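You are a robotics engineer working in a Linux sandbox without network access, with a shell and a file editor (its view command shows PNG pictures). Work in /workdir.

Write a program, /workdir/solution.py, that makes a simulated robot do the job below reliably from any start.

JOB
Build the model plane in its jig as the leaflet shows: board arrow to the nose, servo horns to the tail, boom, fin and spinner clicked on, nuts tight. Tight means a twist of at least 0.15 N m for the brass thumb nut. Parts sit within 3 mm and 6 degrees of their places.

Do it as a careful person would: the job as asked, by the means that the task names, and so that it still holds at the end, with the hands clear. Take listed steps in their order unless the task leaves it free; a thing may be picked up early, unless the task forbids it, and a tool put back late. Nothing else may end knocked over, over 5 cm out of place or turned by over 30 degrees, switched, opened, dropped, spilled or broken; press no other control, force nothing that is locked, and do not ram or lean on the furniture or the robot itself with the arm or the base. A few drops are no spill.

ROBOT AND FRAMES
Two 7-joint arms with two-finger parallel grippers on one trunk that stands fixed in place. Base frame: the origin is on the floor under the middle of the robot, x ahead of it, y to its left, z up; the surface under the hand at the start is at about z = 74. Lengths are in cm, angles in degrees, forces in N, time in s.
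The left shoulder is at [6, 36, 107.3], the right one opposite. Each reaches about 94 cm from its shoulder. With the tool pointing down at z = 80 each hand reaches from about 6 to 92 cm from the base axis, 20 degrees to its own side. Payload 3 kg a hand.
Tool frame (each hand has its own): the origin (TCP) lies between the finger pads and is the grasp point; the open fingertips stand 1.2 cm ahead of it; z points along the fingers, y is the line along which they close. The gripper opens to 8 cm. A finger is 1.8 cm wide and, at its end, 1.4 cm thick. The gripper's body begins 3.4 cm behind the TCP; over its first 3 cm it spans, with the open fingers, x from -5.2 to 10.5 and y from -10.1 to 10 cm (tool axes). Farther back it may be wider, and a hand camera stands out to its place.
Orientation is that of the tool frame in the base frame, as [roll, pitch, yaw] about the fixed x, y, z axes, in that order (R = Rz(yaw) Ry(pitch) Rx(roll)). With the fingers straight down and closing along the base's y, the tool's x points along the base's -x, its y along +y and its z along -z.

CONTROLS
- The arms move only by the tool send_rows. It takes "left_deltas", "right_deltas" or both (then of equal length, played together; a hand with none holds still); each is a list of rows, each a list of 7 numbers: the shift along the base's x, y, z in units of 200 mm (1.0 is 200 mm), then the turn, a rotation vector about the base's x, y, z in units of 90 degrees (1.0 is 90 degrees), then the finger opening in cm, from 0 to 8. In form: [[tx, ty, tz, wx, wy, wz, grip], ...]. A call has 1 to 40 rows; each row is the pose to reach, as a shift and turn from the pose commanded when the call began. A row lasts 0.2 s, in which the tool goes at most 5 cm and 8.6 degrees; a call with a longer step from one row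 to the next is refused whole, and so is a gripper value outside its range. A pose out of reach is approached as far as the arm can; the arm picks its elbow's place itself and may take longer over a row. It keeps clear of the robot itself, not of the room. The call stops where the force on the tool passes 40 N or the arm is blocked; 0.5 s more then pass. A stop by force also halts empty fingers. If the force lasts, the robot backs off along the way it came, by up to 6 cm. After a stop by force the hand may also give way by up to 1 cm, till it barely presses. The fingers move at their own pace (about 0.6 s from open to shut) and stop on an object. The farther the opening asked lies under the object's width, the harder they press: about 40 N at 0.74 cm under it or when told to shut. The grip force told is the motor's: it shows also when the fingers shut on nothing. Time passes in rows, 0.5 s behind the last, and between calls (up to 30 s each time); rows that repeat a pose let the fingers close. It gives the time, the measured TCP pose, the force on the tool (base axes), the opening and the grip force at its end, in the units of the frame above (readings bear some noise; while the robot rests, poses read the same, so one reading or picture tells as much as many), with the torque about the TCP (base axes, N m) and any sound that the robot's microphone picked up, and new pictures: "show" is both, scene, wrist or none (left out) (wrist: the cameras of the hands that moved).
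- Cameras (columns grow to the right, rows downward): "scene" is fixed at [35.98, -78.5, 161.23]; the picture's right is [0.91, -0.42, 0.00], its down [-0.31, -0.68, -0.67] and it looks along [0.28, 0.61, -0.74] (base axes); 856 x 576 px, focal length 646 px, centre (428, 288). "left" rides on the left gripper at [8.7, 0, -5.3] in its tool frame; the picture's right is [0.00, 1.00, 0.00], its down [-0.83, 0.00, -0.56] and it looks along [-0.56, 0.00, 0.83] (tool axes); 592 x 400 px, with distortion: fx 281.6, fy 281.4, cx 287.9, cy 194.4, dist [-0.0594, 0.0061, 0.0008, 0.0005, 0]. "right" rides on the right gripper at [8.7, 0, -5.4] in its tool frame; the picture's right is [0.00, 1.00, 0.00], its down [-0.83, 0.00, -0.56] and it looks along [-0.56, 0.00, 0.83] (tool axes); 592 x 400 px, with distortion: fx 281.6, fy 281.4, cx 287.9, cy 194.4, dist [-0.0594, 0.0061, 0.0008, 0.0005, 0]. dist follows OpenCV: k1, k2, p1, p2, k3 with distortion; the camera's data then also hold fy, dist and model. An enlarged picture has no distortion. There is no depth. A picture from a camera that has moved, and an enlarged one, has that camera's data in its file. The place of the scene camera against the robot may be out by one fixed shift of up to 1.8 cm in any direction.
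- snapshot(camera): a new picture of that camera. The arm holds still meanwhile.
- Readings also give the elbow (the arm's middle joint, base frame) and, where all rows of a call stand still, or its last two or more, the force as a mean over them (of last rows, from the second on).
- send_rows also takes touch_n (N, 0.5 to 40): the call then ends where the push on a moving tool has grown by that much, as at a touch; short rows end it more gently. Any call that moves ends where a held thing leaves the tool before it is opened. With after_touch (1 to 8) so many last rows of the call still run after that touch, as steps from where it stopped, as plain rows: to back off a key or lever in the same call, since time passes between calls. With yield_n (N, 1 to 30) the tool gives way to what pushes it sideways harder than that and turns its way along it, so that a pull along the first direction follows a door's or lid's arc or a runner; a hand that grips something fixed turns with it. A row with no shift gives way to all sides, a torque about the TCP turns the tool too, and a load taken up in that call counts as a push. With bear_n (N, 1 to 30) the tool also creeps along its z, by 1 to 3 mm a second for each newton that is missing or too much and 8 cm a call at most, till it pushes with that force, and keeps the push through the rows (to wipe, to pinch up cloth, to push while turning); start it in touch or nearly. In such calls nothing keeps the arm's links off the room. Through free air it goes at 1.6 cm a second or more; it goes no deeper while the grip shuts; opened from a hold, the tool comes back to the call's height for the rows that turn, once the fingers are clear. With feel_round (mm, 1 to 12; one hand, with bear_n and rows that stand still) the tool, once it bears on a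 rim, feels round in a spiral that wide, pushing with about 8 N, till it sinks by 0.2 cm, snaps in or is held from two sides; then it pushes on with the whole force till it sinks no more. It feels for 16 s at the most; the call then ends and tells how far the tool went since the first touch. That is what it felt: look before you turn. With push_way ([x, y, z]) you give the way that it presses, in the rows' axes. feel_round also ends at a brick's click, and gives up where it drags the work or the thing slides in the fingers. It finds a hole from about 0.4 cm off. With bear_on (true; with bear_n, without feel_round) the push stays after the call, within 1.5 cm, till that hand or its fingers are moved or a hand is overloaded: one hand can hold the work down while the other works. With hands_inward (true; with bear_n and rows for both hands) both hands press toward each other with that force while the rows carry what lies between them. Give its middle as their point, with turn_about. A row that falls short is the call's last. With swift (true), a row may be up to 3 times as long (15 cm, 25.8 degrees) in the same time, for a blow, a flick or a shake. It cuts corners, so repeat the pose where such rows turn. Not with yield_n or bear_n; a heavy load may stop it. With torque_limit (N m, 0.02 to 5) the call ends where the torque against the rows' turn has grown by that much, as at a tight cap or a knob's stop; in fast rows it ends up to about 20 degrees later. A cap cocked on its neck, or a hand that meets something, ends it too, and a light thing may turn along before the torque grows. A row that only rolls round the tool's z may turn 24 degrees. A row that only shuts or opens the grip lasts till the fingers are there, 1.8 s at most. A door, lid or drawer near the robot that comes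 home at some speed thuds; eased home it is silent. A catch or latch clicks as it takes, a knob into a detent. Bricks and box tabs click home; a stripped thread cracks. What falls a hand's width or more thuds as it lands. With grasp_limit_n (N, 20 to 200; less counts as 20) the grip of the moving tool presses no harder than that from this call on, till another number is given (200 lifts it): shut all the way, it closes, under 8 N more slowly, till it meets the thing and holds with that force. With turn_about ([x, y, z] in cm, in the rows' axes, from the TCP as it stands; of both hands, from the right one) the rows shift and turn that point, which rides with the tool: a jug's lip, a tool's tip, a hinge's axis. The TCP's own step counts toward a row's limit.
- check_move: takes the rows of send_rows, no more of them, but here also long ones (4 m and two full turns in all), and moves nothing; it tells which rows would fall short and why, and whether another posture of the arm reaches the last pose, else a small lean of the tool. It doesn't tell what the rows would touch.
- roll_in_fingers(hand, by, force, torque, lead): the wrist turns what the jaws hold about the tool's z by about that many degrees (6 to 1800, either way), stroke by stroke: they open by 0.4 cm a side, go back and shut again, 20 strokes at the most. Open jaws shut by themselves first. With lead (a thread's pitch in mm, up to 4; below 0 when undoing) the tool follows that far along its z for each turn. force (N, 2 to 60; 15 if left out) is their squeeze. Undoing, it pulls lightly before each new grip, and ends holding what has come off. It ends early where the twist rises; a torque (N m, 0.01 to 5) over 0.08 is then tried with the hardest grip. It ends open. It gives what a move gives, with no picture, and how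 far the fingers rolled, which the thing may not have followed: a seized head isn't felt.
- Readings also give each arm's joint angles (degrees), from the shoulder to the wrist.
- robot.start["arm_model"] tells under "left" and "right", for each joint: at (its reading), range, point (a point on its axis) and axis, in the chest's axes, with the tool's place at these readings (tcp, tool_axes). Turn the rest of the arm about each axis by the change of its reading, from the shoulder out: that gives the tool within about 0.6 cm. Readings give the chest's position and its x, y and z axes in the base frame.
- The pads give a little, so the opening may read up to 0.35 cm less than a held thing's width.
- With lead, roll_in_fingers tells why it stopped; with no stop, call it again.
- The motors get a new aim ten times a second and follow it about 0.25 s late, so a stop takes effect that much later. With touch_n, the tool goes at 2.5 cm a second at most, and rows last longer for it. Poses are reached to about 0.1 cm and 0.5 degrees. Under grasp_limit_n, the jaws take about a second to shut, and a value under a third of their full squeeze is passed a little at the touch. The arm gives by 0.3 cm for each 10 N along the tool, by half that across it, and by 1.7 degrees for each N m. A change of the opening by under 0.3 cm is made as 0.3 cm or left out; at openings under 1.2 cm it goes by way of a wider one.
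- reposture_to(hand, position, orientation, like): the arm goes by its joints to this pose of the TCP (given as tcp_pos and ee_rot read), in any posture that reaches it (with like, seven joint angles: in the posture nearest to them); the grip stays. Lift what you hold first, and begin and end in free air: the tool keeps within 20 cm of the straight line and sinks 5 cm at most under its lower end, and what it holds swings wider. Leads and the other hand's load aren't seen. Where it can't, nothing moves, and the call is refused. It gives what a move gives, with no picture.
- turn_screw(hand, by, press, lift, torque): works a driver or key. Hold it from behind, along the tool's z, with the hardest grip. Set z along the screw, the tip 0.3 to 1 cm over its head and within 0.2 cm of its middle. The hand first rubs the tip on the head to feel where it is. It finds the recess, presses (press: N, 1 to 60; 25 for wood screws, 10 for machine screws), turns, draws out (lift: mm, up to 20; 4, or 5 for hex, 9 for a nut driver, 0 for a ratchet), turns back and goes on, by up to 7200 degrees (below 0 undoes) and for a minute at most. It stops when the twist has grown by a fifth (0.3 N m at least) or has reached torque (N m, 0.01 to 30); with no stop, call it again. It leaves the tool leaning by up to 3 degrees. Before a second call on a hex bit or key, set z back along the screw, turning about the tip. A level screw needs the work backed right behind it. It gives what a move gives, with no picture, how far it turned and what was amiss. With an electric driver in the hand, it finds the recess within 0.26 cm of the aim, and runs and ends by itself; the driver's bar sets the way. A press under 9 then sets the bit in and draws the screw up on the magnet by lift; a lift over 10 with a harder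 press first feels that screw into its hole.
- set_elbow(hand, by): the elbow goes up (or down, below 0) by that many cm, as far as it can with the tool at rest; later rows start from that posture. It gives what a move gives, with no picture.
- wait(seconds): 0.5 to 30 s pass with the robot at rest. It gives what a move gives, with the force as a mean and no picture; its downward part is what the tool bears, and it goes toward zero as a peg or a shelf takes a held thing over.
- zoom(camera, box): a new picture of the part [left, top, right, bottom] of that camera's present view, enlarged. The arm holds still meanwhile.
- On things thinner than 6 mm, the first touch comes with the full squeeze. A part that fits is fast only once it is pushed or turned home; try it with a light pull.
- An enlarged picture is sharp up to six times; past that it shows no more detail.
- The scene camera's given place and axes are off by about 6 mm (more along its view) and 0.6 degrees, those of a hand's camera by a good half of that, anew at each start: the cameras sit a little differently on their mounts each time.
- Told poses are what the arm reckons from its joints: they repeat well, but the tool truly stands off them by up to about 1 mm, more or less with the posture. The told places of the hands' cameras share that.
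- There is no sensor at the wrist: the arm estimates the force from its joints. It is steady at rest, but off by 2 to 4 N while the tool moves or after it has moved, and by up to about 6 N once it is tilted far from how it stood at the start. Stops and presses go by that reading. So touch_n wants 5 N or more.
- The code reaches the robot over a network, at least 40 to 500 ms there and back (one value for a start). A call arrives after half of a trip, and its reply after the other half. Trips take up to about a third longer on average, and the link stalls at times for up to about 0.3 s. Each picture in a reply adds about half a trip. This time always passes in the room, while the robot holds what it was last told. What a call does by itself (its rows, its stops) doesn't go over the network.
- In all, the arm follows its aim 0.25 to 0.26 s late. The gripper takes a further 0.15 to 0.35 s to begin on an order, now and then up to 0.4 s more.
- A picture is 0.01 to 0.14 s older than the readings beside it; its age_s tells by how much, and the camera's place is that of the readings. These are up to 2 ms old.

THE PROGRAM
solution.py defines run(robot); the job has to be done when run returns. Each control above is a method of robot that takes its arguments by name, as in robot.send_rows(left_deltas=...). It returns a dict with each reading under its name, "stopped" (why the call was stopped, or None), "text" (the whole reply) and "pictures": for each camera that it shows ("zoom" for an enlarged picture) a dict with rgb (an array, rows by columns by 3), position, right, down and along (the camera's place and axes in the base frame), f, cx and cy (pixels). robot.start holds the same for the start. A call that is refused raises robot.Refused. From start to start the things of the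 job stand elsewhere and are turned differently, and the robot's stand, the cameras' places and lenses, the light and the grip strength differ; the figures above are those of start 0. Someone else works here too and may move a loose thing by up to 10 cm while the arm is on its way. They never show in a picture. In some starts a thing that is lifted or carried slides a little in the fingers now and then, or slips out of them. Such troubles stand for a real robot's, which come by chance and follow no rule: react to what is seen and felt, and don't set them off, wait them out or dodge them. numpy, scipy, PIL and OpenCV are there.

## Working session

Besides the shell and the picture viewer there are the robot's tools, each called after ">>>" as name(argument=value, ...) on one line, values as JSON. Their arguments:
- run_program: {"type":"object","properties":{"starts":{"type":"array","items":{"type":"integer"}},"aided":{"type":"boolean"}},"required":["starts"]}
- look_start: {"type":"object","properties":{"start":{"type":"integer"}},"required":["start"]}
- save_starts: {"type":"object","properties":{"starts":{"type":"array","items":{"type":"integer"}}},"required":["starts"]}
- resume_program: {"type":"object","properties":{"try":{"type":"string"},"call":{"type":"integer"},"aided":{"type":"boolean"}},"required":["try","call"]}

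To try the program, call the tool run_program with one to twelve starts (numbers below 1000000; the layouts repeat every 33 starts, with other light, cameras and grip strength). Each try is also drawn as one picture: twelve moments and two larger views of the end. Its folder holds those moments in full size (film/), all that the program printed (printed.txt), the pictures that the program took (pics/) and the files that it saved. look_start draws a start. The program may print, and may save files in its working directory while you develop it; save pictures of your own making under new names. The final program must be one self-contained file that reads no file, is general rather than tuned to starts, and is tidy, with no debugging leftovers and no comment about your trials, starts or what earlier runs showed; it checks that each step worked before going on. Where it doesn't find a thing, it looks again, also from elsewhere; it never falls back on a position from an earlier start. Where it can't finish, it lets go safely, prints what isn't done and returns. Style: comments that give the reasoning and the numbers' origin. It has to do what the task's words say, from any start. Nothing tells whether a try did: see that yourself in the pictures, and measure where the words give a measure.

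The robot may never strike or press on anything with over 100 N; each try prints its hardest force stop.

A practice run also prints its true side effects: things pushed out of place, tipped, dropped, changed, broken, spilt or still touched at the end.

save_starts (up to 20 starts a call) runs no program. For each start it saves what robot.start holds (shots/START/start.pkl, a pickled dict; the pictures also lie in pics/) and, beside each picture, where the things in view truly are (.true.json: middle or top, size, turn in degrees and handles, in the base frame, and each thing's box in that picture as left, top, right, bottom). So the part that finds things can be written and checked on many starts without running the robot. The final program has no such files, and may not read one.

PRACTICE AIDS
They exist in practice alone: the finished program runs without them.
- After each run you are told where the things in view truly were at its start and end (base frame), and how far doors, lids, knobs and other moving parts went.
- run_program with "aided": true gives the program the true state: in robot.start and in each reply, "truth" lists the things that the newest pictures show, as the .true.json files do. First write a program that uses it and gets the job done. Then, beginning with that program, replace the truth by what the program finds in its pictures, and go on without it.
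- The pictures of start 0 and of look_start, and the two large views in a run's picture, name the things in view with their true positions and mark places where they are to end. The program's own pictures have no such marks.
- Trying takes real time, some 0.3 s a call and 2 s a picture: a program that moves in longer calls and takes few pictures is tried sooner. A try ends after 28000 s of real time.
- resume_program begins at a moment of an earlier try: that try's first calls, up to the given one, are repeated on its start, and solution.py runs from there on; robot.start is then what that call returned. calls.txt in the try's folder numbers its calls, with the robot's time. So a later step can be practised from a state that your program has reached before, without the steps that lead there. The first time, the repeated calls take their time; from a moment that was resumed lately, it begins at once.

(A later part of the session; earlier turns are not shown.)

View /workdir/view/b.png

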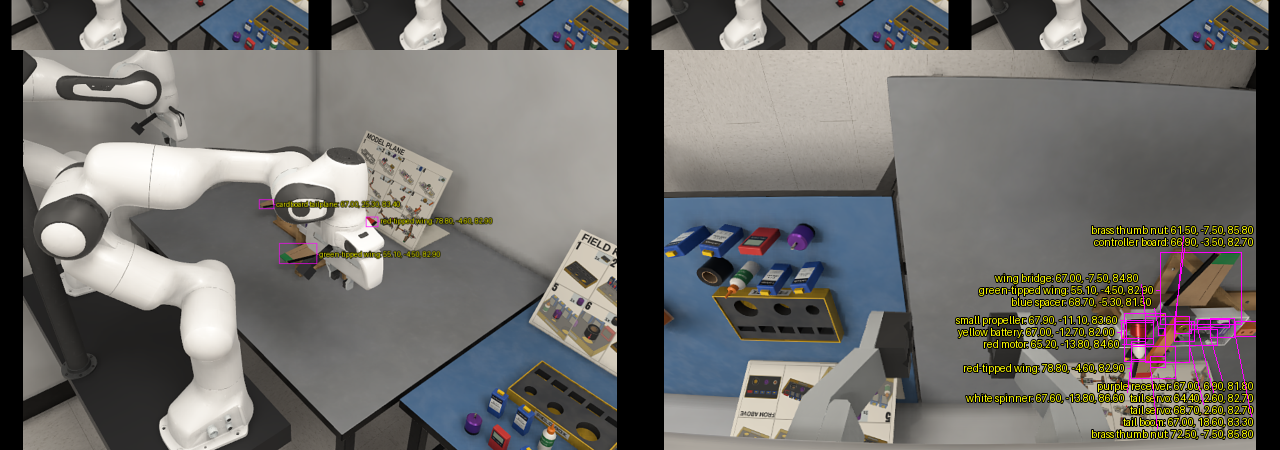

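```bash
cd /workdir; ls; wc -l src/*.py; ls dev; ls runs | tail -30
```

```text
bak
dev
pics
runs
shots
sims.out
solution.py
src
start0
view
   224 src/a_geom.py
   167 src/b_kit.py
   256 src/c_vision.py
   127 src/d_find.py
   163 src/d_kinds.py
   128 src/e_chain.py
   198 src/f_arm.py
   108 src/g_grip.py
   291 src/h_bench.py
   456 src/i_plan.py
   470 src/j_job.py
  2588 total
F23.pkl
base0.py
build.py
c1.py
cal1011.pkl
cal3.pkl
cal3b.pkl
dv.py
e1.py
e2.py
e3.py
e4.py
e5.py
e6.py
e7.py
ed.py
f1.py
f2.py
f3.py
fus.pkl
g1.py
g10.py
g11.py
g2.py
g3.py
g4.py
g5.py
g6.py
g7.py
g8.py
g9.py
h1.py
h2.py
h3.py
h4.py
h5.py
h6.py
h7.py
jig.pkl
k1.py
k10.py
k11.py
k12.py
k13.py
k2.py
k3.py
k4.py
k5.py
k6.py
k7.py
k8.py
k9.py
kin0.py
l11.pkl
lg.py
lg2.sh
lib.py
m1.py
m2.py
m3.py
m4.py
m5.py
m6.py
m7.py
m8.py
m9.py
mont.py
ms.py
p1.py
p2.py
p3.py
p4.py
parts.pkl
pv.py
q1.py
r1.py
r2.py
r3.py
rec.py
resume.py
s1.py
s2.py
s3.py
s4.py
s5.py
s6.py
sf.py
sims.sh
st.py
surveys.txt
t1.py
tail.py
v1.py
v2.py
v3.py
v4.py
x1.py
032_start55
033_start33
033_start36
033_start71
033_start73
034_start104
034_start66
034_start67
034_start68
034_start70
034_start72
034_start74
035_start110
035_start75
035_start76
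035_start78
035_start79
035_start80
035_start81
035_start82
035_start83
035_start84
035_start85
035_start86
036_start102
036_start103
036_start106
036_start87
036_start88
036_start99
```

```bash
cd /workdir; cat src/j_job.py
```

```text
# ----------------------------------------------------------------------------------------------
# The job: taking parts, setting them down or in place, and checking each of these.
# ----------------------------------------------------------------------------------------------

# With fewer edge points than these in view, a part counts as hidden.
FEW = 40


class Job(Planner):
    def take_stock(self):
        """Finds the jig, the leaflet and the parts, and how the cameras truly sit."""
        self.plane = self.find_jig([Picture(self.robot.start["pictures"][arm.side], arm.camera, fingers(arm.tool, arm.gap))
                                    for arm in self.arms])
        # Nothing on the bench is higher than the leaflet's 25 cm, so these moves need no map.
        for x, y, z in ((46, 24, 112), (38, 26, 122), (56, 28, 116)):
            if self.plane is None:
                for arm, s in zip(self.arms, (1, -1)):
                    T = shift(x, s * y, z) @ DOWN
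                    arm.swing_to(arm.chain.posture(T)[0], T)
                self.plane = self.find_jig([arm.picture() for arm in self.arms])
        if self.plane is None:
            raise Trouble("the jig wasn't found")
        pictures = []
        for round in range(3):
            pictures += self.survey(round)
            if self.calibrate(pictures):
                self.leaflet = self.find_leaflet(pictures)
                self.locate([part for part in self.parts if part.T is None], pictures, dropped=round > 0)
                if self.leaflet is not None and all(part.T is not None for part in self.parts):
                    return
        if self.leaflet is None:
            raise Trouble("the fuselage and the leaflet didn't both show clearly")

    def views(self, arm, part, T, near):
        """Pictures of a part in the pose T: a close one round the point `near`, and a whole one if the part is large."""
        if part.shape.radius < 4:
            return [arm.picture(apply(T, part.shape.middle), part.shape.radius + 0.3)]
        return [arm.picture(near, 3.0), arm.picture()]

    def lies_free(self, part, pictures):
        """Whether the part shows clearly on the table in these pictures, and leans on nothing."""
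        return self.locate([part], pictures, dropped=True) and self.settle(part, part.T, pictures, 0.3).support > 0.5 \
            and self.obstacles(part).gap(part.shape, part.T) > 0.3

    def proud(self, step, T):
        """How far out a part in the pose T stands on its pegs or in its pocket; None if it doesn't stand there."""
        seat, out = self.target(step)
        proud = (T - seat)[:3, 3] @ out
        return proud if -0.4 < proud < step.lead - 0.3 and step.kind.same(T, shift(*proud * out) @ seat, 0.3, 8) else None

    def lies_otherwise(self, step, pictures):
        """Whether the step's part is found where a fall may have left it: in its place, on the jig or the plane,
        or where it showed only weakly on the table.  The likeliest places get a close look from three sides."""
        part, (seat, out), table = step.part, self.target(step), self.plane[2, 3]
        guesses = [] if part.T is None else [part.T]
        guesses += [shift(*cm * out) @ seat for cm in np.arange(0, step.lead + 0.5, 0.5)] + self.aloft(part, pictures)
        fits = sorted((self.settle(part, T, pictures, 0.7, True) for T in guesses), key=lambda fit: -fit.proof)
        part.T = None
        twins = [other.T for other in self.parts if other.kind is part.kind and other.T is not None]
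        fits = [fit for fit in fits if fit.proof > 0.33 and not any(part.kind.same(fit.T, T, 0.6, 181) for T in twins)]
        for _ in range(3):
            if not fits:
                break
            middle = apply(fits[0].T, part.shape.middle)
            here = [fit for fit in fits if part.kind.same(fit.T, fits[0].T, 1 + part.shape.radius / 2, 181)]
            fits, close = [fit for fit in fits if fit not in here], list(self.look_round(middle, part.shape.radius + 1))
            best = max((self.settle(part, fit.T, close, 0.6, True) for fit in here[:12]), key=lambda fit: fit.proof)
            best = self.settle(part, best.T, close, 0.3, True)
            proud, flat = self.proud(step, best.T), part.kind.settled(best.T, table)
            self.log("  aloft", part.kind.name, f"{here[0].proof:.2f} {best.proof:.2f}/{best.count}", show(inv(self.plane) @ best.T), proud, self.obstacles(part).gap(part.shape, best.T))
            if best.proof > 0.45:
                if proud is not None:
                    part.T, part.pushes = shift(*proud * out) @ part.kind.nearest(seat, best.T), 1
                else:
                    part.T = flat if part.kind.same(best.T, flat, 0.3, 6) else best.T
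                return True
        return False

    def search(self, step):
        """Looks for a part that isn't where it was thought to be: round where it was last, then all over the table."""
        part, pictures = step.part, []
        for picture in () if part.last_seen is None else self.look_round(np.r_[part.last_seen[:2], self.plane[2, 3]]):
            pictures.append(picture)
            if len(pictures) > 1 and self.lies_free(part, pictures):
                return
        for round in range(4):
            if pictures and self.lies_otherwise(step, pictures):
                return
            pictures = self.survey(round) if round < 3 else []
            if pictures and self.lies_free(part, pictures):
                return
        raise Failure(f"the {part.kind.name} wasn't found")

    def sight(self, arm, part, move, T, slack):
        """The pose of a part that is about to be taken, from a close look; it was thought to be T."""
        site = move.site
        fit = self.settle(part, T, self.views(arm, part, T, apply(T, site)), slack)
        self.log("  sight", f"{fit.support:.2f}/{fit.count}", fit.moved[:3], np.degrees(fit.moved[3:]))
        if fit.count < FEW or part.pushes and fit.support < 0.45:
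            # The plane is in the camera's way, or a part in its place shows edge on: what was seen before has to do.
            fit.T = T
        elif fit.support < 0.45:
            part.lose(apply(T, part.shape.middle))
            raise Trouble("it isn't where it was")
        if part.kind.round and abs(T[2, 2]) > 0.7:
            # A round part shows no turn about its axis.
            fit.T = shift(*(apply(fit.T, site) - apply(T, site))) @ T
        part.T = part.kind.grounded(part.kind.nearest(fit.T, T), apply(T, part.shape.points)[:, 2].min())
        # The slant of a small round part is hard to see, and matters little.
        if not part.kind.same(part.T, T, 0.8 * slack, (25 if part.kind.round else 10) * slack):
            raise Trouble("it has moved a little")
        return part.T

    def close_in(self, arm, tool):
        arm.go(tool @ shift(0, 0, -3.0))
        left = np.linalg.norm(arm.feel(tool, 8, 0.4))
        if left > 0.25:
            self.touches.append(tool[:3, 3])
            raise Trouble(f"the hand touched something {left:.1f} cm early")

    def approach(self, part, move):
        """Brings the open hand to a part.  As that may be moved meanwhile, it is looked at again on the way."""
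        arm = move.arm
        self.park(self.other(arm))
        self.travel(arm, *move.hover)
        arm.jaws(move.opening)
        T = self.sight(arm, part, move, move.source, 0.5)
        if isinstance(move, Push):
            T = shift(*apply(T, move.site) - apply(move.source, move.site)) @ move.source
        if min(self.obstacles(part).hand_gaps(T @ move.hold, move.opening)) < -0.1:
            raise Trouble("it lies a little otherwise, and leaves no room for that grip")
        self.close_in(arm, T @ move.hold)

    def take(self, part, move):
        """Grips a part, after a last look just before the jaws shut."""
        arm, site = move.arm, move.site
        self.approach(part, move)
        self.sight(arm, part, move, part.T, 0.35)
        arm.shut(20 if move.grip.askew else part.kind.squeeze)
        self.log("  shut", "gap %.2f of %.2f" % (arm.gap, move.grip.width), arm.reply[arm.side + "_grasp_force"])
        # The pads give by up to 0.35 cm, and a round part sinks into their grooves.
        if not move.grip.thickness - 0.55 < arm.gap < move.grip.width + 0.15:
            raise Trouble(f"the jaws shut to {arm.gap:.1f} cm, not {move.grip.thickness:.1f} cm")
        # Shutting centres the part between the pads and turns its faces square to them.
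        off = apply(inv(arm.tool) @ part.T, site) - apply(inv(move.hold), site)
        part.in_hand = shift(*off * (1, 0, 1)) @ inv(move.hold)

    def check_hold(self, arm, part, pictures):
        """Measures how the part sits in the fingers, and returns whether it was in view for that.
        It can slide along the pads and turn about their normal."""
        T, others = arm.tool @ part.in_hand, self.things(part)
        firm = Fit(part.shape, T, pictures, (0.07, 0.06, 0.07, 0.7, 1.0, 0.7), 0.25, arm.tool, arm.tool[:3, 3], others)
        slid = Fit(part.shape, T, pictures, (0.5, 0.06, 0.5, 1.0, 10, 1.0), 1.0, arm.tool, arm.tool[:3, 3], others)
        fit = slid if slid.support > firm.support + 0.06 else firm
        self.log("  hold", f"{firm.support:.2f} {slid.support:.2f}/{firm.count}", firm.moved[:3], np.degrees(firm.moved[3:]), slid.moved[:3], np.degrees(slid.moved[3:]))
        if firm.count < FEW:
            return False
        if fit.support < 0.4:
            raise Trouble("it doesn't show in the fingers as it should")
        part.in_hand = inv(arm.tool) @ fit.T
        return True

    def base_seen(self, step, pictures, part_pose):
        """How far off these pictures show what the step's part goes on: this takes out the arm's own error."""
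        base, where = step.on and step.on.part, self.target(step)[0][:3, 3]
        shape, T = (base.shape, base.T) if base else (FUSELAGE, self.plane)
        others = [thing for thing in self.things(step.part, base) if thing[0] is not shape] + [(step.kind.shape, part_pose)]
        fit = Fit(shape, T, pictures, (0.12, 0.12, 0.1, *[0.7 if base else 0.2] * 3), 0.3, pivot=where, others=others)
        self.log("  base", f"{fit.support:.2f}/{fit.count}", fit.moved[:3], np.degrees(fit.moved[3:]), np.sqrt(np.diag(fit.covariance))[:3] * 10)
        return fit.T @ inv(T) if fit.support > 0.35 else np.eye(4)

    def let_go(self, arm, part, opening):
        part.T, part.in_hand = arm.tool @ part.in_hand, None
        arm.jaws(opening)
        arm.back_off(HOVER / 2)

    def set_down(self, part, move, T):
        """Sets the held part down on the table, in about the pose T."""
        arm = move.arm
        self.travel(arm, shift(0, 0, 3) @ T @ move.hold, part=part)
        self.check_hold(arm, part, self.views(arm, part, arm.tool @ part.in_hand, arm.tool[:3, 3]))
        tool = part.kind.grounded(T @ move.hold @ part.in_hand, self.plane[2, 3] + 0.04) @ inv(part.in_hand)
        arm.go(shift(0, 0, 0.8) @ tool, 1.0)
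        left = np.linalg.norm(arm.feel(tool))
        self.log("  down", left)
        if left > 0.5:
            self.touches.append(tool[:3, 3])
            raise Trouble(f"it touched something {left:.1f} cm over the table")
        self.let_go(arm, part, move.release)
        part.T = part.kind.settled(part.T, self.plane[2, 3])

    def draw_out(self, part, move):
        """Draws the held part along and lets it go.  How it lies then is left to a new look."""
        arm = move.arm
        arm.go(shift(0, 0, move.LIFT) @ arm.aim)
        left = arm.feel(move.goal @ inv(move.source) @ arm.aim, 8, 0.6)
        self.log("  drawn", left)
        arm.feel(shift(0, 0, -move.LIFT) @ arm.aim)
        self.let_go(arm, part, move.release)
        self.park(arm)
        part.lose(apply(part.T, part.shape.middle))

    def shove(self, part, push, stick=None):
        """Pushes a part along, gently, with the finger or stick that stands behind it.  It is left to a new look."""
        arm, start = push.arm, push.arm.aim
        left = arm.feel(push.goal @ inv(push.source) @ start, 8, 0.6)
        self.log("  pushed", left)
        part.T = arm.aim @ inv(start) @ part.T
        try:
            arm.go(shift(*-0.4 * push.way) @ arm.aim, 0.4)
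            arm.back_off(HOVER / 2)
            self.park(arm, stick)
        finally:
            part.lose(apply(part.T, part.shape.middle))

    def rake(self, arm, stick, part):
        """Pushes a part out of its corner with the long part that was just taken."""
        self.park(arm, stick)
        self.check_hold(arm, stick, self.views(arm, stick, arm.tool @ stick.in_hand, arm.tool[:3, 3]))
        push = self.push(part, [arm], 0.05, (stick.shape, stick.in_hand))
        if push:
            self.log(part.kind.name, "rake", describe(push))
            self.travel(arm, *push.hover, part=stick)
            self.close_in(arm, push.source @ push.hold)
            self.shove(part, push, stick)

    def insert(self, step, move):
        """Brings the held part onto its pegs or into its pocket, aiming by pictures that show both."""
        arm, part = move.arm, step.part
        seat, out = self.target(step)
        self.travel(arm, *move.above, part=part)
        for attempt in range(3):
            pictures = self.views(arm, part, arm.tool @ part.in_hand, arm.tool[:3, 3])
            pictures += [arm.picture(seat[:3, 3] + step.lead / 2 * out, 4.5)] if len(pictures) < 2 else []
            if not self.check_hold(arm, part, pictures):
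                # The propeller's blade can stand between camera and spinner; from farther out it doesn't.
                self.travel(arm, shift(*6 * out) @ move.above[0], part=part)
                self.check_hold(arm, part, self.views(arm, part, arm.tool @ part.in_hand, arm.tool[:3, 3]))
                self.travel(arm, *move.above, part=part)
            goal = self.base_seen(step, pictures, arm.tool @ part.in_hand) @ move.goal
            tool, way = goal @ inv(part.in_hand), np.linalg.norm(move.put.out) - 1
            arm.go(shift(*(way + 0.4) * out) @ tool, 0.4)
            left = -arm.feel(tool) @ out
            self.log("  in", "left %.2f of %.2f" % (left, way), arm.force, (arm.reply["stopped"] or "")[:60], arm.clicked)
            if left > 0.15 and step.fix != "thread":
                arm.bear(-out, 12, **({"feel_round": 3} if left > way - 0.45 else {}))
                left = (arm.tool - tool)[:3, 3] @ out
                self.log("  on", "left %.2f" % left, apply(inv(tool), arm.tool[:3, 3]), arm.force, arm.clicked, said(arm))
            # A nut sinks 0.4 cm over the stud's tip before it meets the thread.
            if left < way - (0.25 if step.fix == "thread" else 0.45):
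                return
            arm.go(shift(*(way + 1) * out) @ tool, 0.5)
        raise Trouble("it doesn't go in")

    def press(self, arm, step):
        """Pushes the held part home; one that has to click, harder each time till it does."""
        for newtons in (14, 22, 30) if step.fix == "click" else (8,):
            arm.bear(-self.target(step)[1], newtons)
            self.log("  press", newtons, arm.tool[:3, 3], arm.force, said(arm))
            if arm.clicked:
                break

    def tighten(self, arm):
        """Runs a nut down its 1 mm thread.  0.25 N m leaves room for the wrist's error over the 0.15 asked for."""
        for _ in range(6):
            reply = arm.call("roll_in_fingers", hand=arm.side, by=1800, force=15, torque=0.25, lead=1.0)
            arm.aim, arm.opening = arm.tool, arm.gap
            self.log("  roll", arm.tool[:3, 3], arm.gap, said(arm))
            if reply["stopped"]:
                return "torque asked" in reply["stopped"]
        return False

    def check_seat(self, arm, step, fast):
        """Looks at the part in its place, and returns how far out it stands along its way in.
        One that was heard or felt to be `fast` is there even if it shows badly."""
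        part, (seat, out) = step.part, self.target(step)
        axes = pose(np.c_[unit(np.cross(self.plane[:3, 1], out)), self.plane[:3, 1], out], (0, 0, 0))
        for back in (0, 6):
            if back:
                self.travel(arm, shift(*back * out) @ arm.aim)
            pictures = self.views(arm, part, part.T, seat[:3, 3])
            pictures += [arm.picture(seat[:3, 3], 4.5)] if len(pictures) < 2 else []
            drift = self.base_seen(step, pictures, part.T)
            home, others = drift @ part.kind.nearest(seat, part.T), [(shape, drift @ T) for shape, T in self.things(part)]
            fit = Fit(part.shape, home, pictures, (0.06, 0.06, 0.4, 1.5, 1.5, 1.5), 0.7, axes, home[:3, 3], others)
            if fit.count >= FEW:
                break
        self.log("  seat", f"{fit.support:.2f}/{fit.count}", fit.moved[:3], np.degrees(fit.moved[3:]))
        if fit.support < 0.4 and not fast:
            part.lose(seat[:3, 3])
            raise Trouble("it doesn't show in its place")
        # Pegs and pockets leave less slant than a picture from above can tell.
        moved = fit.moved * (1, 1, 1, 0, 0, 1) * (fit.support >= 0.4)
        part.T = inv(drift) @ fit.frame @ nudge(moved) @ inv(fit.frame) @ home
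        return moved[2]

    def mount(self, step, move):
        """Puts the held part in its place, or pushes it on there, and checks that it is home and fast."""
        arm, part = move.arm, step.part
        arm.clicked = False
        if not part.pushes:
            self.insert(step, move)
        if step.fix == "thread":
            fast = self.tighten(arm)
        else:
            if part.pushes or (step.fix == "click" or step.level) and not move.put.short:
                self.press(arm, step)
            fast = arm.clicked and step.fix == "click"
        part.pushes += 1
        self.let_go(arm, part, move.release)
        proud = self.check_seat(arm, step, fast)
        # The task allows 0.3 cm; a picture tells the depth to about 0.1.
        if fast and proud > 0.4:
            raise Failure(f"the {part.kind.name} is stuck {proud:.1f} cm short of its place")
        part.mounted = fast or step.fix is None and proud < 0.22

    def carry_out(self, part, move):
        """Makes a move and returns whether it went well.  If not, it gets to a state that the job can go on from."""
        self.log(part.kind.name, "mount" if move.put.step else "stick" if move.put.errand else type(move).__name__.lower(), describe(move))
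        try:
            if isinstance(move, Push):
                self.approach(part, move)
                self.shove(part, move)
            else:
                self.take(part, move)
                if move.put.step:
                    self.mount(move.put.step, move)
                elif isinstance(move, Drag):
                    self.draw_out(part, move)
                else:
                    if move.put.errand:
                        part.T = move.goal
                        self.rake(move.arm, part, move.put.errand)
                    self.set_down(part, move, move.goal)
            self.checkpoint()
            return True
        except Trouble as trouble:
            print(f"{part.kind.name}: {trouble}")
            self.log("  TROUBLE", trouble)
            self.failed.append(move)
            self.recover(part, move)
            self.checkpoint()
            return False

    def make_room(self, step, waiting, room):
        """Moves a neighbour of the step's part away, if that helps; returns whether it does."""
        blocker = self.blocker(step, waiting, room)
        if blocker:
            self.log(step.kind.name, "blocked by", blocker.kind.name)
            self.advance(blocker, False, (*waiting, step))
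        return bool(blocker)

    def free(self, step, waiting):
        """Does something for a part that the hand can't get at: moves a neighbour away, or else pushes it with a
        finger that has very little room, or else with the boom or the bridge.  Returns whether there was a way."""
        part = step.part
        arms = sorted(self.arms, key=lambda arm: np.linalg.norm(arm.chain.shoulder - part.T[:3, 3]))
        if self.make_room(step, waiting, 0.2):
            return True
        push = self.push(part, arms, 0.1)
        if push:
            self.carry_out(part, push)
        if push or self.make_room(step, waiting, 0.1):
            return True
        sticks = [other for kind in (BOOM, BRIDGE) for other in self.parts if other.kind is kind and other is not part and not other.mounted]
        for arm, stick in itertools.product(arms, sticks):
            for _ in range(4):
                self.find_lost()
                move = self.stick_move(stick, arm, part)
                went = move and self.carry_out(stick, move)
                if part.T is None:
                    return True
                if not move or went and move.put.errand:
                    break
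        return False

    def find_lost(self):
        """Looks for the parts whose poses are unknown.  After a touch where all should be free, the loose parts
        round there are checked first, as one of them may have been moved."""
        while self.touches:
            pictures = list(self.look_round(np.r_[self.touches.pop()[:2], self.plane[2, 3]]))
            for part in [part for part in self.parts if part.T is not None and not (part.mounted or part.pushes)]:
                fit = self.settle(part, part.T, pictures, 0.4)
                self.log("  review", part.kind.name, f"{fit.support:.2f}/{fit.count}", fit.moved[:3])
                if fit.count >= FEW and (fit.support < 0.45 or not part.kind.same(fit.T, part.T, 0.3, 25)):
                    part.lose(apply(part.T, part.shape.middle))
        for step in self.steps:
            if step.part.T is None:
                self.search(step)

    def attempt(self, step, mounting, waiting):
        """Does the next thing toward what `advance` is to do, and returns whether that is done."""
        part = step.part
        self.find_lost()
        if not (mounting or waiting or self.endangered(step)):
            return True
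        # What doesn't go home when it is pushed on twice is lifted out and put in anew.
        move = 0 < part.pushes < (5 if step.level else 3) and self.second_grip(step)
        if not move:
            if part.pushes and step.level:
                raise Failure(f"the {part.kind.name} doesn't go home on its shaft")
            part.pushes = 0
            move = mounting and self.plan(step) or self.clearing(step)
        if move:
            return self.carry_out(part, move) and bool(part.mounted or waiting)
        if not self.free(step, waiting):
            raise Failure(f"the {part.kind.name} lies where no hand can take it")
        return False

    def advance(self, step, mounting, waiting=()):
        """Mounts the step's part or, ahead of its turn, sees to it that it can be mounted then.
        If other steps are `waiting` for the room that the part takes up, it only goes out of their way."""
        for _ in range(16):
            try:
                if self.attempt(step, mounting, waiting):
                    return
            except Trouble as trouble:
                print(f"{step.kind.name}: {trouble}")
                self.log("  TROUBLE outside", trouble)
        raise Failure(f"the {step.kind.name} gave trouble time after time")

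    def lay_down(self, arm):
        """Lowers whatever the hand may hold till it touches something, and lets it go."""
        if arm.holds:
            arm.feel(shift(0, 0, TABLE + 1.3 - arm.aim[2, 3]) @ arm.aim, 6, 0.4)
            arm.jaws(arm.gap + 0.7)
            arm.back_off(HOVER / 2)

    def recover(self, part, move):
        """After a trouble the hand draws back.  A part that it still holds goes back to the table by feel alone,
        and is looked for anew like one that has slipped out."""
        arm, T, table = move.arm, move.source, self.plane[2, 3]
        if part.in_hand is None:
            arm.jaws(arm.opening or move.opening)
            if np.linalg.norm((arm.tool - T @ move.hold)[:3, 3]) < HOVER - 1:
                arm.feel(move.hover[0], 12, 0.8)
            return
        try:
            if apply(T, part.shape.points)[:, 2].min() > table + 0.3:
                T = part.kind.grounded(shift(*self.spots(part, self.obstacles(part))[0] - apply(T, part.shape.middle)) @ T, table)
            if arm.holds:
                self.travel(arm, shift(0, 0, 3) @ T @ move.hold, part=part)
        finally:
            part.lose(arm.tool[:3, 3])
            self.lay_down(arm)

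    def build(self):
        for k, step in enumerate(self.steps):
            # From the boom on, the plane overhangs the table: first clear away what would be caught under it.
            for later in self.steps[k + 1:] if step.kind is BOOM and not step.part.mounted else ():
                self.advance(later, False)
                self.checkpoint()
            if not step.part.mounted:
                self.advance(step, True)

    def finish(self):
        """Lets go of what is still held, takes the hands clear and tells what isn't done."""
        for arm in self.arms if self.plane is not None else ():
            try:
                self.lay_down(arm)
                self.park(arm)
            except Trouble as trouble:
                print(f"The {arm.side} hand isn't clear: {trouble}")
        left = [step.kind.name for step in self.steps if not step.part.mounted]
        print(f"Not mounted: {', '.join(left)}." if left else "The plane is built.")

    def checkpoint(self):
        pass
```

```bash
cd /workdir; cat src/f_arm.py src/g_grip.py
```

```text
# ----------------------------------------------------------------------------------------------
# Keeping clear of things, and moving an arm.
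# ----------------------------------------------------------------------------------------------

class Trouble(Exception):
    """A step went wrong and may be tried again; the message says what was seen or felt."""


class Refusal(Trouble):
    """The robot refused a call, and nothing moved."""


class Failure(Exception):
    """The job can't go on."""


class Obstacles:
    """Things to keep clear of, as (shape, pose) pairs, in a room whose table and walls go with the plane's frame."""

    # The wall behind the tail stands 65 cm or more from the tray's middle, the one behind the leaflet 45 cm.
    WALLS = np.array([(1, 0, 0, 64.5), (0, -1, 0, 44)], float)

    def __init__(self, plane, things, far=2.5):
        self.plane, self.things, self.far = plane, things, far
        self.points = np.vstack([apply(T, shape.cloud) for shape, T in things]).astype(np.float32)
        self.walls = self.WALLS @ inv(plane)

    def beside(self, shape, T):
        """These obstacles and one more."""
        return Obstacles(self.plane, [*self.things, (shape, T)], self.far)

    def around(self, point, radius):
        """Leaves out, for speed, what lies farther from that point."""
        self.points = self.points[np.linalg.norm(self.points - point, axis=1) < radius]
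        return self

    @cached_property
    def tree(self):
        return cKDTree(self.points)

    def walled(self, points, radii=0):
        """The gap of these balls to the walls and the table."""
        walls = (points @ self.walls[:, :3].T + self.walls[:, 3]).min(1)
        return (np.minimum(walls, points[:, 2] - self.plane[2, 3]) - radii).min()

    def _local(self, T, low, high):
        local = (self.points - T[:3, 3].astype(np.float32)) @ T[:3, :3].astype(np.float32)
        for k in range(3):
            local = local[(local[:, k] > low[k] - self.far) & (local[:, k] < high[k] + self.far)]
        return local

    def gap(self, shape, T):
        """The gap between a shape and the things, up to `far`."""
        local = self._local(T, shape.middle - shape.size / 2, shape.middle + shape.size / 2)
        return -shape.depth(local).max(initial=-self.far)

    def hand_gaps(self, T, opening):
        """The gaps of the fingers to things, and of the gripper's body to things, table and walls."""
        local = self._local(T, (-5.2, -10.3, -17), (10.75, 10.3, 1.2))
        near = local[(np.abs(local[:, 0]) < 1 + self.far) & (local[:, 2] > -3.4 - self.far)]
        near[:, 1] = np.abs(near[:, 1]) - opening / 2
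        tips = -FINGER.depth(near[near[:, 1] < 2.6 + self.far]).max(initial=-self.far)
        body = -PALM.depth(local[local[:, 2] < -3.4 + self.far]).max(initial=-self.far)
        return tips, min(body, self.walled(apply(T, PALM.points)))

    def arm_gap(self, balls, other):
        """The gap of an arm's balls to the room and the things; to the other arm's balls 4 cm more are kept."""
        centres, radii = balls
        apart = np.linalg.norm(centres[:, None] - other[0], axis=2) - radii[:, None] - other[1] - 4
        things = self.tree.query(centres[2:], distance_upper_bound=12)[0] - radii[2:]
        return min(apart.min(), things.min(), self.walled(centres, radii + 1))


class Arm:
    """One arm with its gripper and camera.  `aim` is the pose last commanded, `tool` the one last read."""

    def __init__(self, robot, side):
        self.robot, self.side = robot, side
        self.chain, self.camera = Chain(robot.start, side), Camera()
        self.read(robot.start)
        self.aim, self.opening, self.clicked = self.tool, 8.0, False
        lens = robot.start["pictures"][side]
        self.lens = Picture(lens, self.camera)
        self.mount = inv(self.tool) @ self.lens.told
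        # It waits high up by its own shoulder, where the other arm never needs to go.
        self.parking = (shift(33, 35, 112) if side == "left" else shift(30, -50, 112)) @ DOWN
        self.parked = self.chain.posture(self.parking)[0]

    @property
    def is_parked(self):
        return np.linalg.norm((self.aim - self.parking)[:3, 3]) < 1

    @property
    def holds(self):
        return self.opening == 0 and self.gap > 0.5

    def balls(self, q):
        """Balls round the arm with its gripper, shoulder and foot, for the other arm to avoid."""
        (centres, radii), shoulder = self.chain.balls(q), self.chain.shoulder
        more = apply(self.chain.forward(q), (2, 0, -6)), (shoulder + centres[0]) / 2, shoulder, shoulder - 14 * Z, shoulder - 28 * Z
        return np.vstack([centres, *more]), np.r_[radii, 11, 10, 11, 10, 12]

    def read(self, reply):
        value = {key[len(self.side) + 1:]: reply[key] for key in reply if key.startswith(self.side + "_")}
        self.tool = pose(Rotation.from_euler("xyz", value["ee_rot"], degrees=True).as_matrix(), value["tcp_pos"])
        self.q, self.gap = np.array(value["joint angles"], float), value["finger_gap"]
        self.force = np.array(value.get("mean force", value["contact_force"]), float)
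        self.reply = reply

    def call(self, control, **arguments):
        try:
            reply = getattr(self.robot, control)(**arguments)
        except self.robot.Refused as refusal:
            raise Refusal(f"the {self.side} arm refused {control}: {refusal}")
        if self.side + "_tcp_pos" in reply:
            self.read(reply)
        self.clicked |= any(sound in str(reply.get("heard")) for sound in ("snap", "click"))
        return reply

    def rows(self, poses, opening=None, **options):
        """Goes through the poses; returns why it was stopped, if it was."""
        self.opening = self.opening if opening is None else float(np.clip(opening, 0, 8))
        deltas = [[*((T - self.aim)[:3, 3] / 20), *(rotvec(T @ inv(self.aim)) / (np.pi / 2)), self.opening] for T in poses]
        reply = self.call("send_rows", **{self.side + "_deltas": np.array(deltas).tolist()}, **options)
        self.aim = self.tool if reply["stopped"] else poses[-1]
        if "left the tool" in (reply["stopped"] or ""):
            raise Trouble(reply["stopped"])
        return reply["stopped"]

    def line(self, T, step=3.0, start=None):
        """Poses from the aim to T, at most `step` cm and twice as many degrees apart."""
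        start = self.aim if start is None else start
        count = int(np.clip(np.ceil(max(np.linalg.norm((T - start)[:3, 3]), angle_between(T, start) / 2) / step), 1, 30))
        return [blend(start, T, (k + 1) / count) for k in range(count)]

    def go(self, T, step=1.5, **options):
        """Goes straight to T, where nothing should be in the way."""
        if np.abs(T - self.aim).max() > 1e-4 and self.rows(self.line(T, step), **options):
            raise Trouble(self.reply["stopped"])

    def feel(self, T, newtons=6.0, step=0.2):
        """Goes slowly toward T till it touches something; returns how far it still is from there."""
        start, way = self.aim, (T - self.aim)[:3, 3]
        if self.rows(self.line(T, step), touch_n=newtons):
            self.aim = blend(start, T, (self.tool - start)[:3, 3] @ way / (way @ way + 1e-9))
        return (T - self.tool)[:3, 3]

    def bear(self, way, newtons, **options):
        """Pushes that way with this force, going along as far as things give."""
        if not self.rows([self.aim] * 3, bear_n=newtons, push_way=way.tolist(), **options):
            # Arm and trunk give by some 0.45 mm a newton, so the pose commanded is left that much deeper.
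            self.aim = shift(*0.045 * newtons * way) @ self.tool

    def back_off(self, cm):
        """Draws the hand back along its fingers.  Whatever it pressed on, it then rests at the pose commanded."""
        stopped = self.rows(self.line(self.tool @ shift(0, 0, -cm), 0.6, self.tool))
        self.aim = self.tool
        if stopped:
            raise Trouble(stopped)

    def jaws(self, opening):
        if abs(opening - self.opening) > 0.01:
            self.rows([self.aim], opening)

    def shut(self, newtons):
        self.rows([self.aim] * 2, 0, grasp_limit_n=newtons)

    def swing_to(self, q, T, depth=0):
        """Goes by its joints to the posture q of the pose T, in two halves where the robot refuses the whole."""
        try:
            reply = self.call("reposture_to", hand=self.side, position=T[:3, 3].tolist(), like=q.tolist(),
                              orientation=Rotation.from_matrix(T[:3, :3]).as_euler("xyz", degrees=True).tolist())
        except Refusal:
            if depth > 1:
                raise
            half = (self.q + q) / 2
            self.swing_to(half, self.chain.forward(half), depth + 1)
            return self.swing_to(q, T, depth + 1)
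        self.aim = self.tool if reply["stopped"] else T
        if reply["stopped"]:
            raise Trouble(reply["stopped"])

    def camera_pose(self, T):
        return T @ self.mount @ self.camera.error

    def picture(self, middle=None, radius=0.0):
        """A picture: the whole view, or enlarged round a ball.  Past six times, it would show no more detail."""
        if middle is None:
            data = self.call("snapshot", camera=self.side)["pictures"][self.side]
        else:
            size, local = np.array([self.lens.width, self.lens.height]), apply(inv(self.camera_pose(self.tool)), middle)
            span = size * np.clip(2 * radius * self.lens.f / max(local[2], 3) / size[1], 1 / 6, 1)
            corner = np.clip(self.lens.pixels(local) - span / 2, 0, size - span)
            box = np.r_[np.floor(corner), np.minimum(np.ceil(corner + span), size)].astype(int).tolist()
            data = self.call("zoom", camera=self.side, box=box)["pictures"]["zoom"]
        return Picture(data, self.camera, fingers(self.tool, self.gap))


# ----------------------------------------------------------------------------------------------
# Grips, and the room that the hand needs for them.
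# ----------------------------------------------------------------------------------------------

class Front:
    """How far ahead along z a shape reaches over each point of the xy plane, when it is grown by a margin."""

    def __init__(self, shape, grown, cell):
        self.cell, self.low = cell, shape.points.min(0)[:2] - grown - 2 * cell
        self.high, self.most = shape.points.max(0)[:2] + grown + 2 * cell, shape.points[:, 2].max() + grown
        xy = np.stack(np.meshgrid(*map(np.arange, self.low, self.high + cell, (cell, cell)), indexing="ij"), -1)
        self.z = np.full(xy.shape[:2], -np.inf, np.float32)
        for solid in shape.solids:
            rise = np.where(np.abs(solid.planes[:, 2]) < 1e-6, 1e-6, solid.planes[:, 2])
            meets = (grown - solid.planes[:, 3] - xy @ solid.planes[:, :2].T) / rise
            ahead, behind = meets[..., rise > 0].min(2), meets[..., rise < 0].max(2)
            self.z = np.where(ahead > behind, np.maximum(self.z, ahead), self.z)
        self.z[[0, -1]] = self.z[:, [0, -1]] = -np.inf

    def travel(self, x, y, z, sideways, most):
        """How far the shape can go along z, up to `most`, before it meets a point: for each shift along x."""
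        near = (y > self.low[1]) & (y < self.high[1]) & (z < most + self.most) \
            & (x > self.low[0] + sideways[0]) & (x < self.high[0] + sideways[-1])
        i = np.clip(((x[near] - sideways[:, None] - self.low[0]) / self.cell + 0.5).astype(int), 0, len(self.z) - 1)
        j = ((y[near] - self.low[1]) / self.cell + 0.5).astype(int)
        return (z[near] - self.z[i, j]).min(1, initial=most + 1)


class Margin:
    """The gaps to keep: from each open pad to the part, from the fingers and from the body to all else."""

    def __init__(self, pads, tips, body, cost):
        self.pads, self.tips, self.body, self.cost = pads, tips, body, cost

    @cached_property
    def fronts(self):
        return Front(FINGER, self.tips, 0.02), Front(PALM, self.body, 0.15)

    def travel(self, points, width, sideways, most, give=0.17):
        """How far the tool can go along its z among these points, while its fingers are free to open, and to
        squeeze till the pads have given."""
        x, y, z = points[points[:, 2] > -24].T
        beside = np.abs(y) - np.clip(np.abs(y) - 0.7, width / 2 - give, width / 2 + self.pads)
        return np.minimum(self.fronts[0].travel(x, beside, z, sideways, most), self.fronts[1].travel(x, y, z, sideways, most))


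# A part on the table is known to about 1 mm; in the fuselage, the part itself guides the hand.
TAKING = Margin(0.6, 0.3, 1.0, 0), Margin(0.3, 0.12, 0.5, 1.5)
LEAVING = Margin(0.35, 0.17, 0.8, 0), Margin(0.12, 0.08, 0.4, 1.0)
OWN = Margin(0.5, 0.1, 0.5, 0)


class Grip:
    """The tool's axes on a site of a part.  T is the tool's pose in the part's frame with the TCP midway between the
    site's faces; from there it may be shifted `sideways` (tool x) and `deeper` (tool z), at the `costs` of that grid.
    Where the pads stand askew to the faces, they need more `width` than the part's `thickness`.
    The part reaches `ahead` of the TCP by that much."""

    def __init__(self, shape, site, T):
        axis, self.bounds, self.cost = site
        self.shape, self.axis, self.T, self.thickness = shape, axis, T, np.ptp(self.bounds[axis])
        wide, _, deep = np.abs(T[:3, :3].T) @ (np.ptp(self.bounds, axis=1) * (np.arange(3) != axis)) / 2
        self.askew, self.ahead = abs(T[axis, 1]) < 0.999, apply(inv(T), shape.points)[:, 2].max()
        self.sideways = np.linspace(-0.5, 0.5, 5) if self.askew else np.linspace(-1, 1, 15) * (wide + 0.3)
        self.deeper = np.arange(-deep - 0.9, deep + 0.3, 0.05)

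    @cached_property
    def faces(self):
        """Points a mm apart on each of the two faces, in the tool's frame."""
        spans = [np.linspace(a, b, 2 + int((b - a) / 0.1) if b > a else 1) for a, b in self.bounds]
        return apply(inv(self.T), [np.stack(np.meshgrid(*spans[:self.axis], face, *spans[self.axis + 1:]), -1).reshape(-1, 3)
                                   for face in self.bounds[self.axis]])

    @cached_property
    def width(self):
        return 2 * np.abs(self.faces[np.abs(self.faces[..., 0]) < 1.05 + self.sideways[-1], 1]).max(initial=self.thickness / 2)

    @cached_property
    def costs(self):
        sizes = np.delete(np.ptp(self.bounds, axis=1), self.axis)
        # The pad is 1.8 cm square and ends 1.2 cm ahead of the TCP; its outer mm isn't counted on.
        covered = np.min([(np.abs(x - self.sideways[:, None]) < 0.78).astype(float) @ (np.abs(z[:, None] - self.deeper - 0.3) < 0.8)
                          for x, _, z in self.faces.transpose(0, 2, 1)], 0)
        share = covered / self.faces.shape[1] / np.prod(np.minimum(1.6 / np.maximum(sizes, 1e-3), 1))
        costs = 3 * (1 - np.minimum(share, 1)) ** 2 + 0.25 * np.abs(self.sideways)[:, None] + 0.1 * np.abs(self.deeper + 0.3)
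        free = OWN.travel(apply(inv(self.T), self.shape.cloud), self.width, self.sideways, self.deeper[-1], -OWN.tips - 0.04)
        return np.where((share > 0.28) & (self.deeper < free[:, None]) & (self.width < 7.4), self.cost + costs, np.inf)

    def at(self, index):
        i, j = np.unravel_index(index, self.costs.shape)
        return self.T @ shift(self.sideways[i], 0, self.deeper[j])

    def crowding(self, T, points, table, margins):
        """Over the grid of shifts: the cost of the widest margin that fits, when the part has the pose T."""
        tool, costs = T @ self.T, np.full(self.costs.shape, np.inf)
        height = tool[2, 3] - table + tool[2, 0] * self.sideways[:, None] + tool[2, 2] * self.deeper
        local = None
        for margin in reversed(margins):
            tips = (FINGER.points + (0, self.width / 2 + margin.pads, 0)) * np.array([[(1, 1, 1)], [(1, -1, 1)]])
            lowest = min((tips @ tool[2, :3]).min() - min(margin.tips, 0.17), (PALM.points @ tool[2, :3]).min() - margin.body)
            fits = (height + lowest > 0) & np.isfinite(self.costs)
            if not fits.any():
                break
            local = (points - tool[:3, 3].astype(np.float32)) @ tool[:3, :3].astype(np.float32) if local is None else local
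            costs[fits & (self.deeper < margin.travel(local, self.width, self.sideways, self.deeper[-1])[:, None])] = margin.cost
        return costs
```

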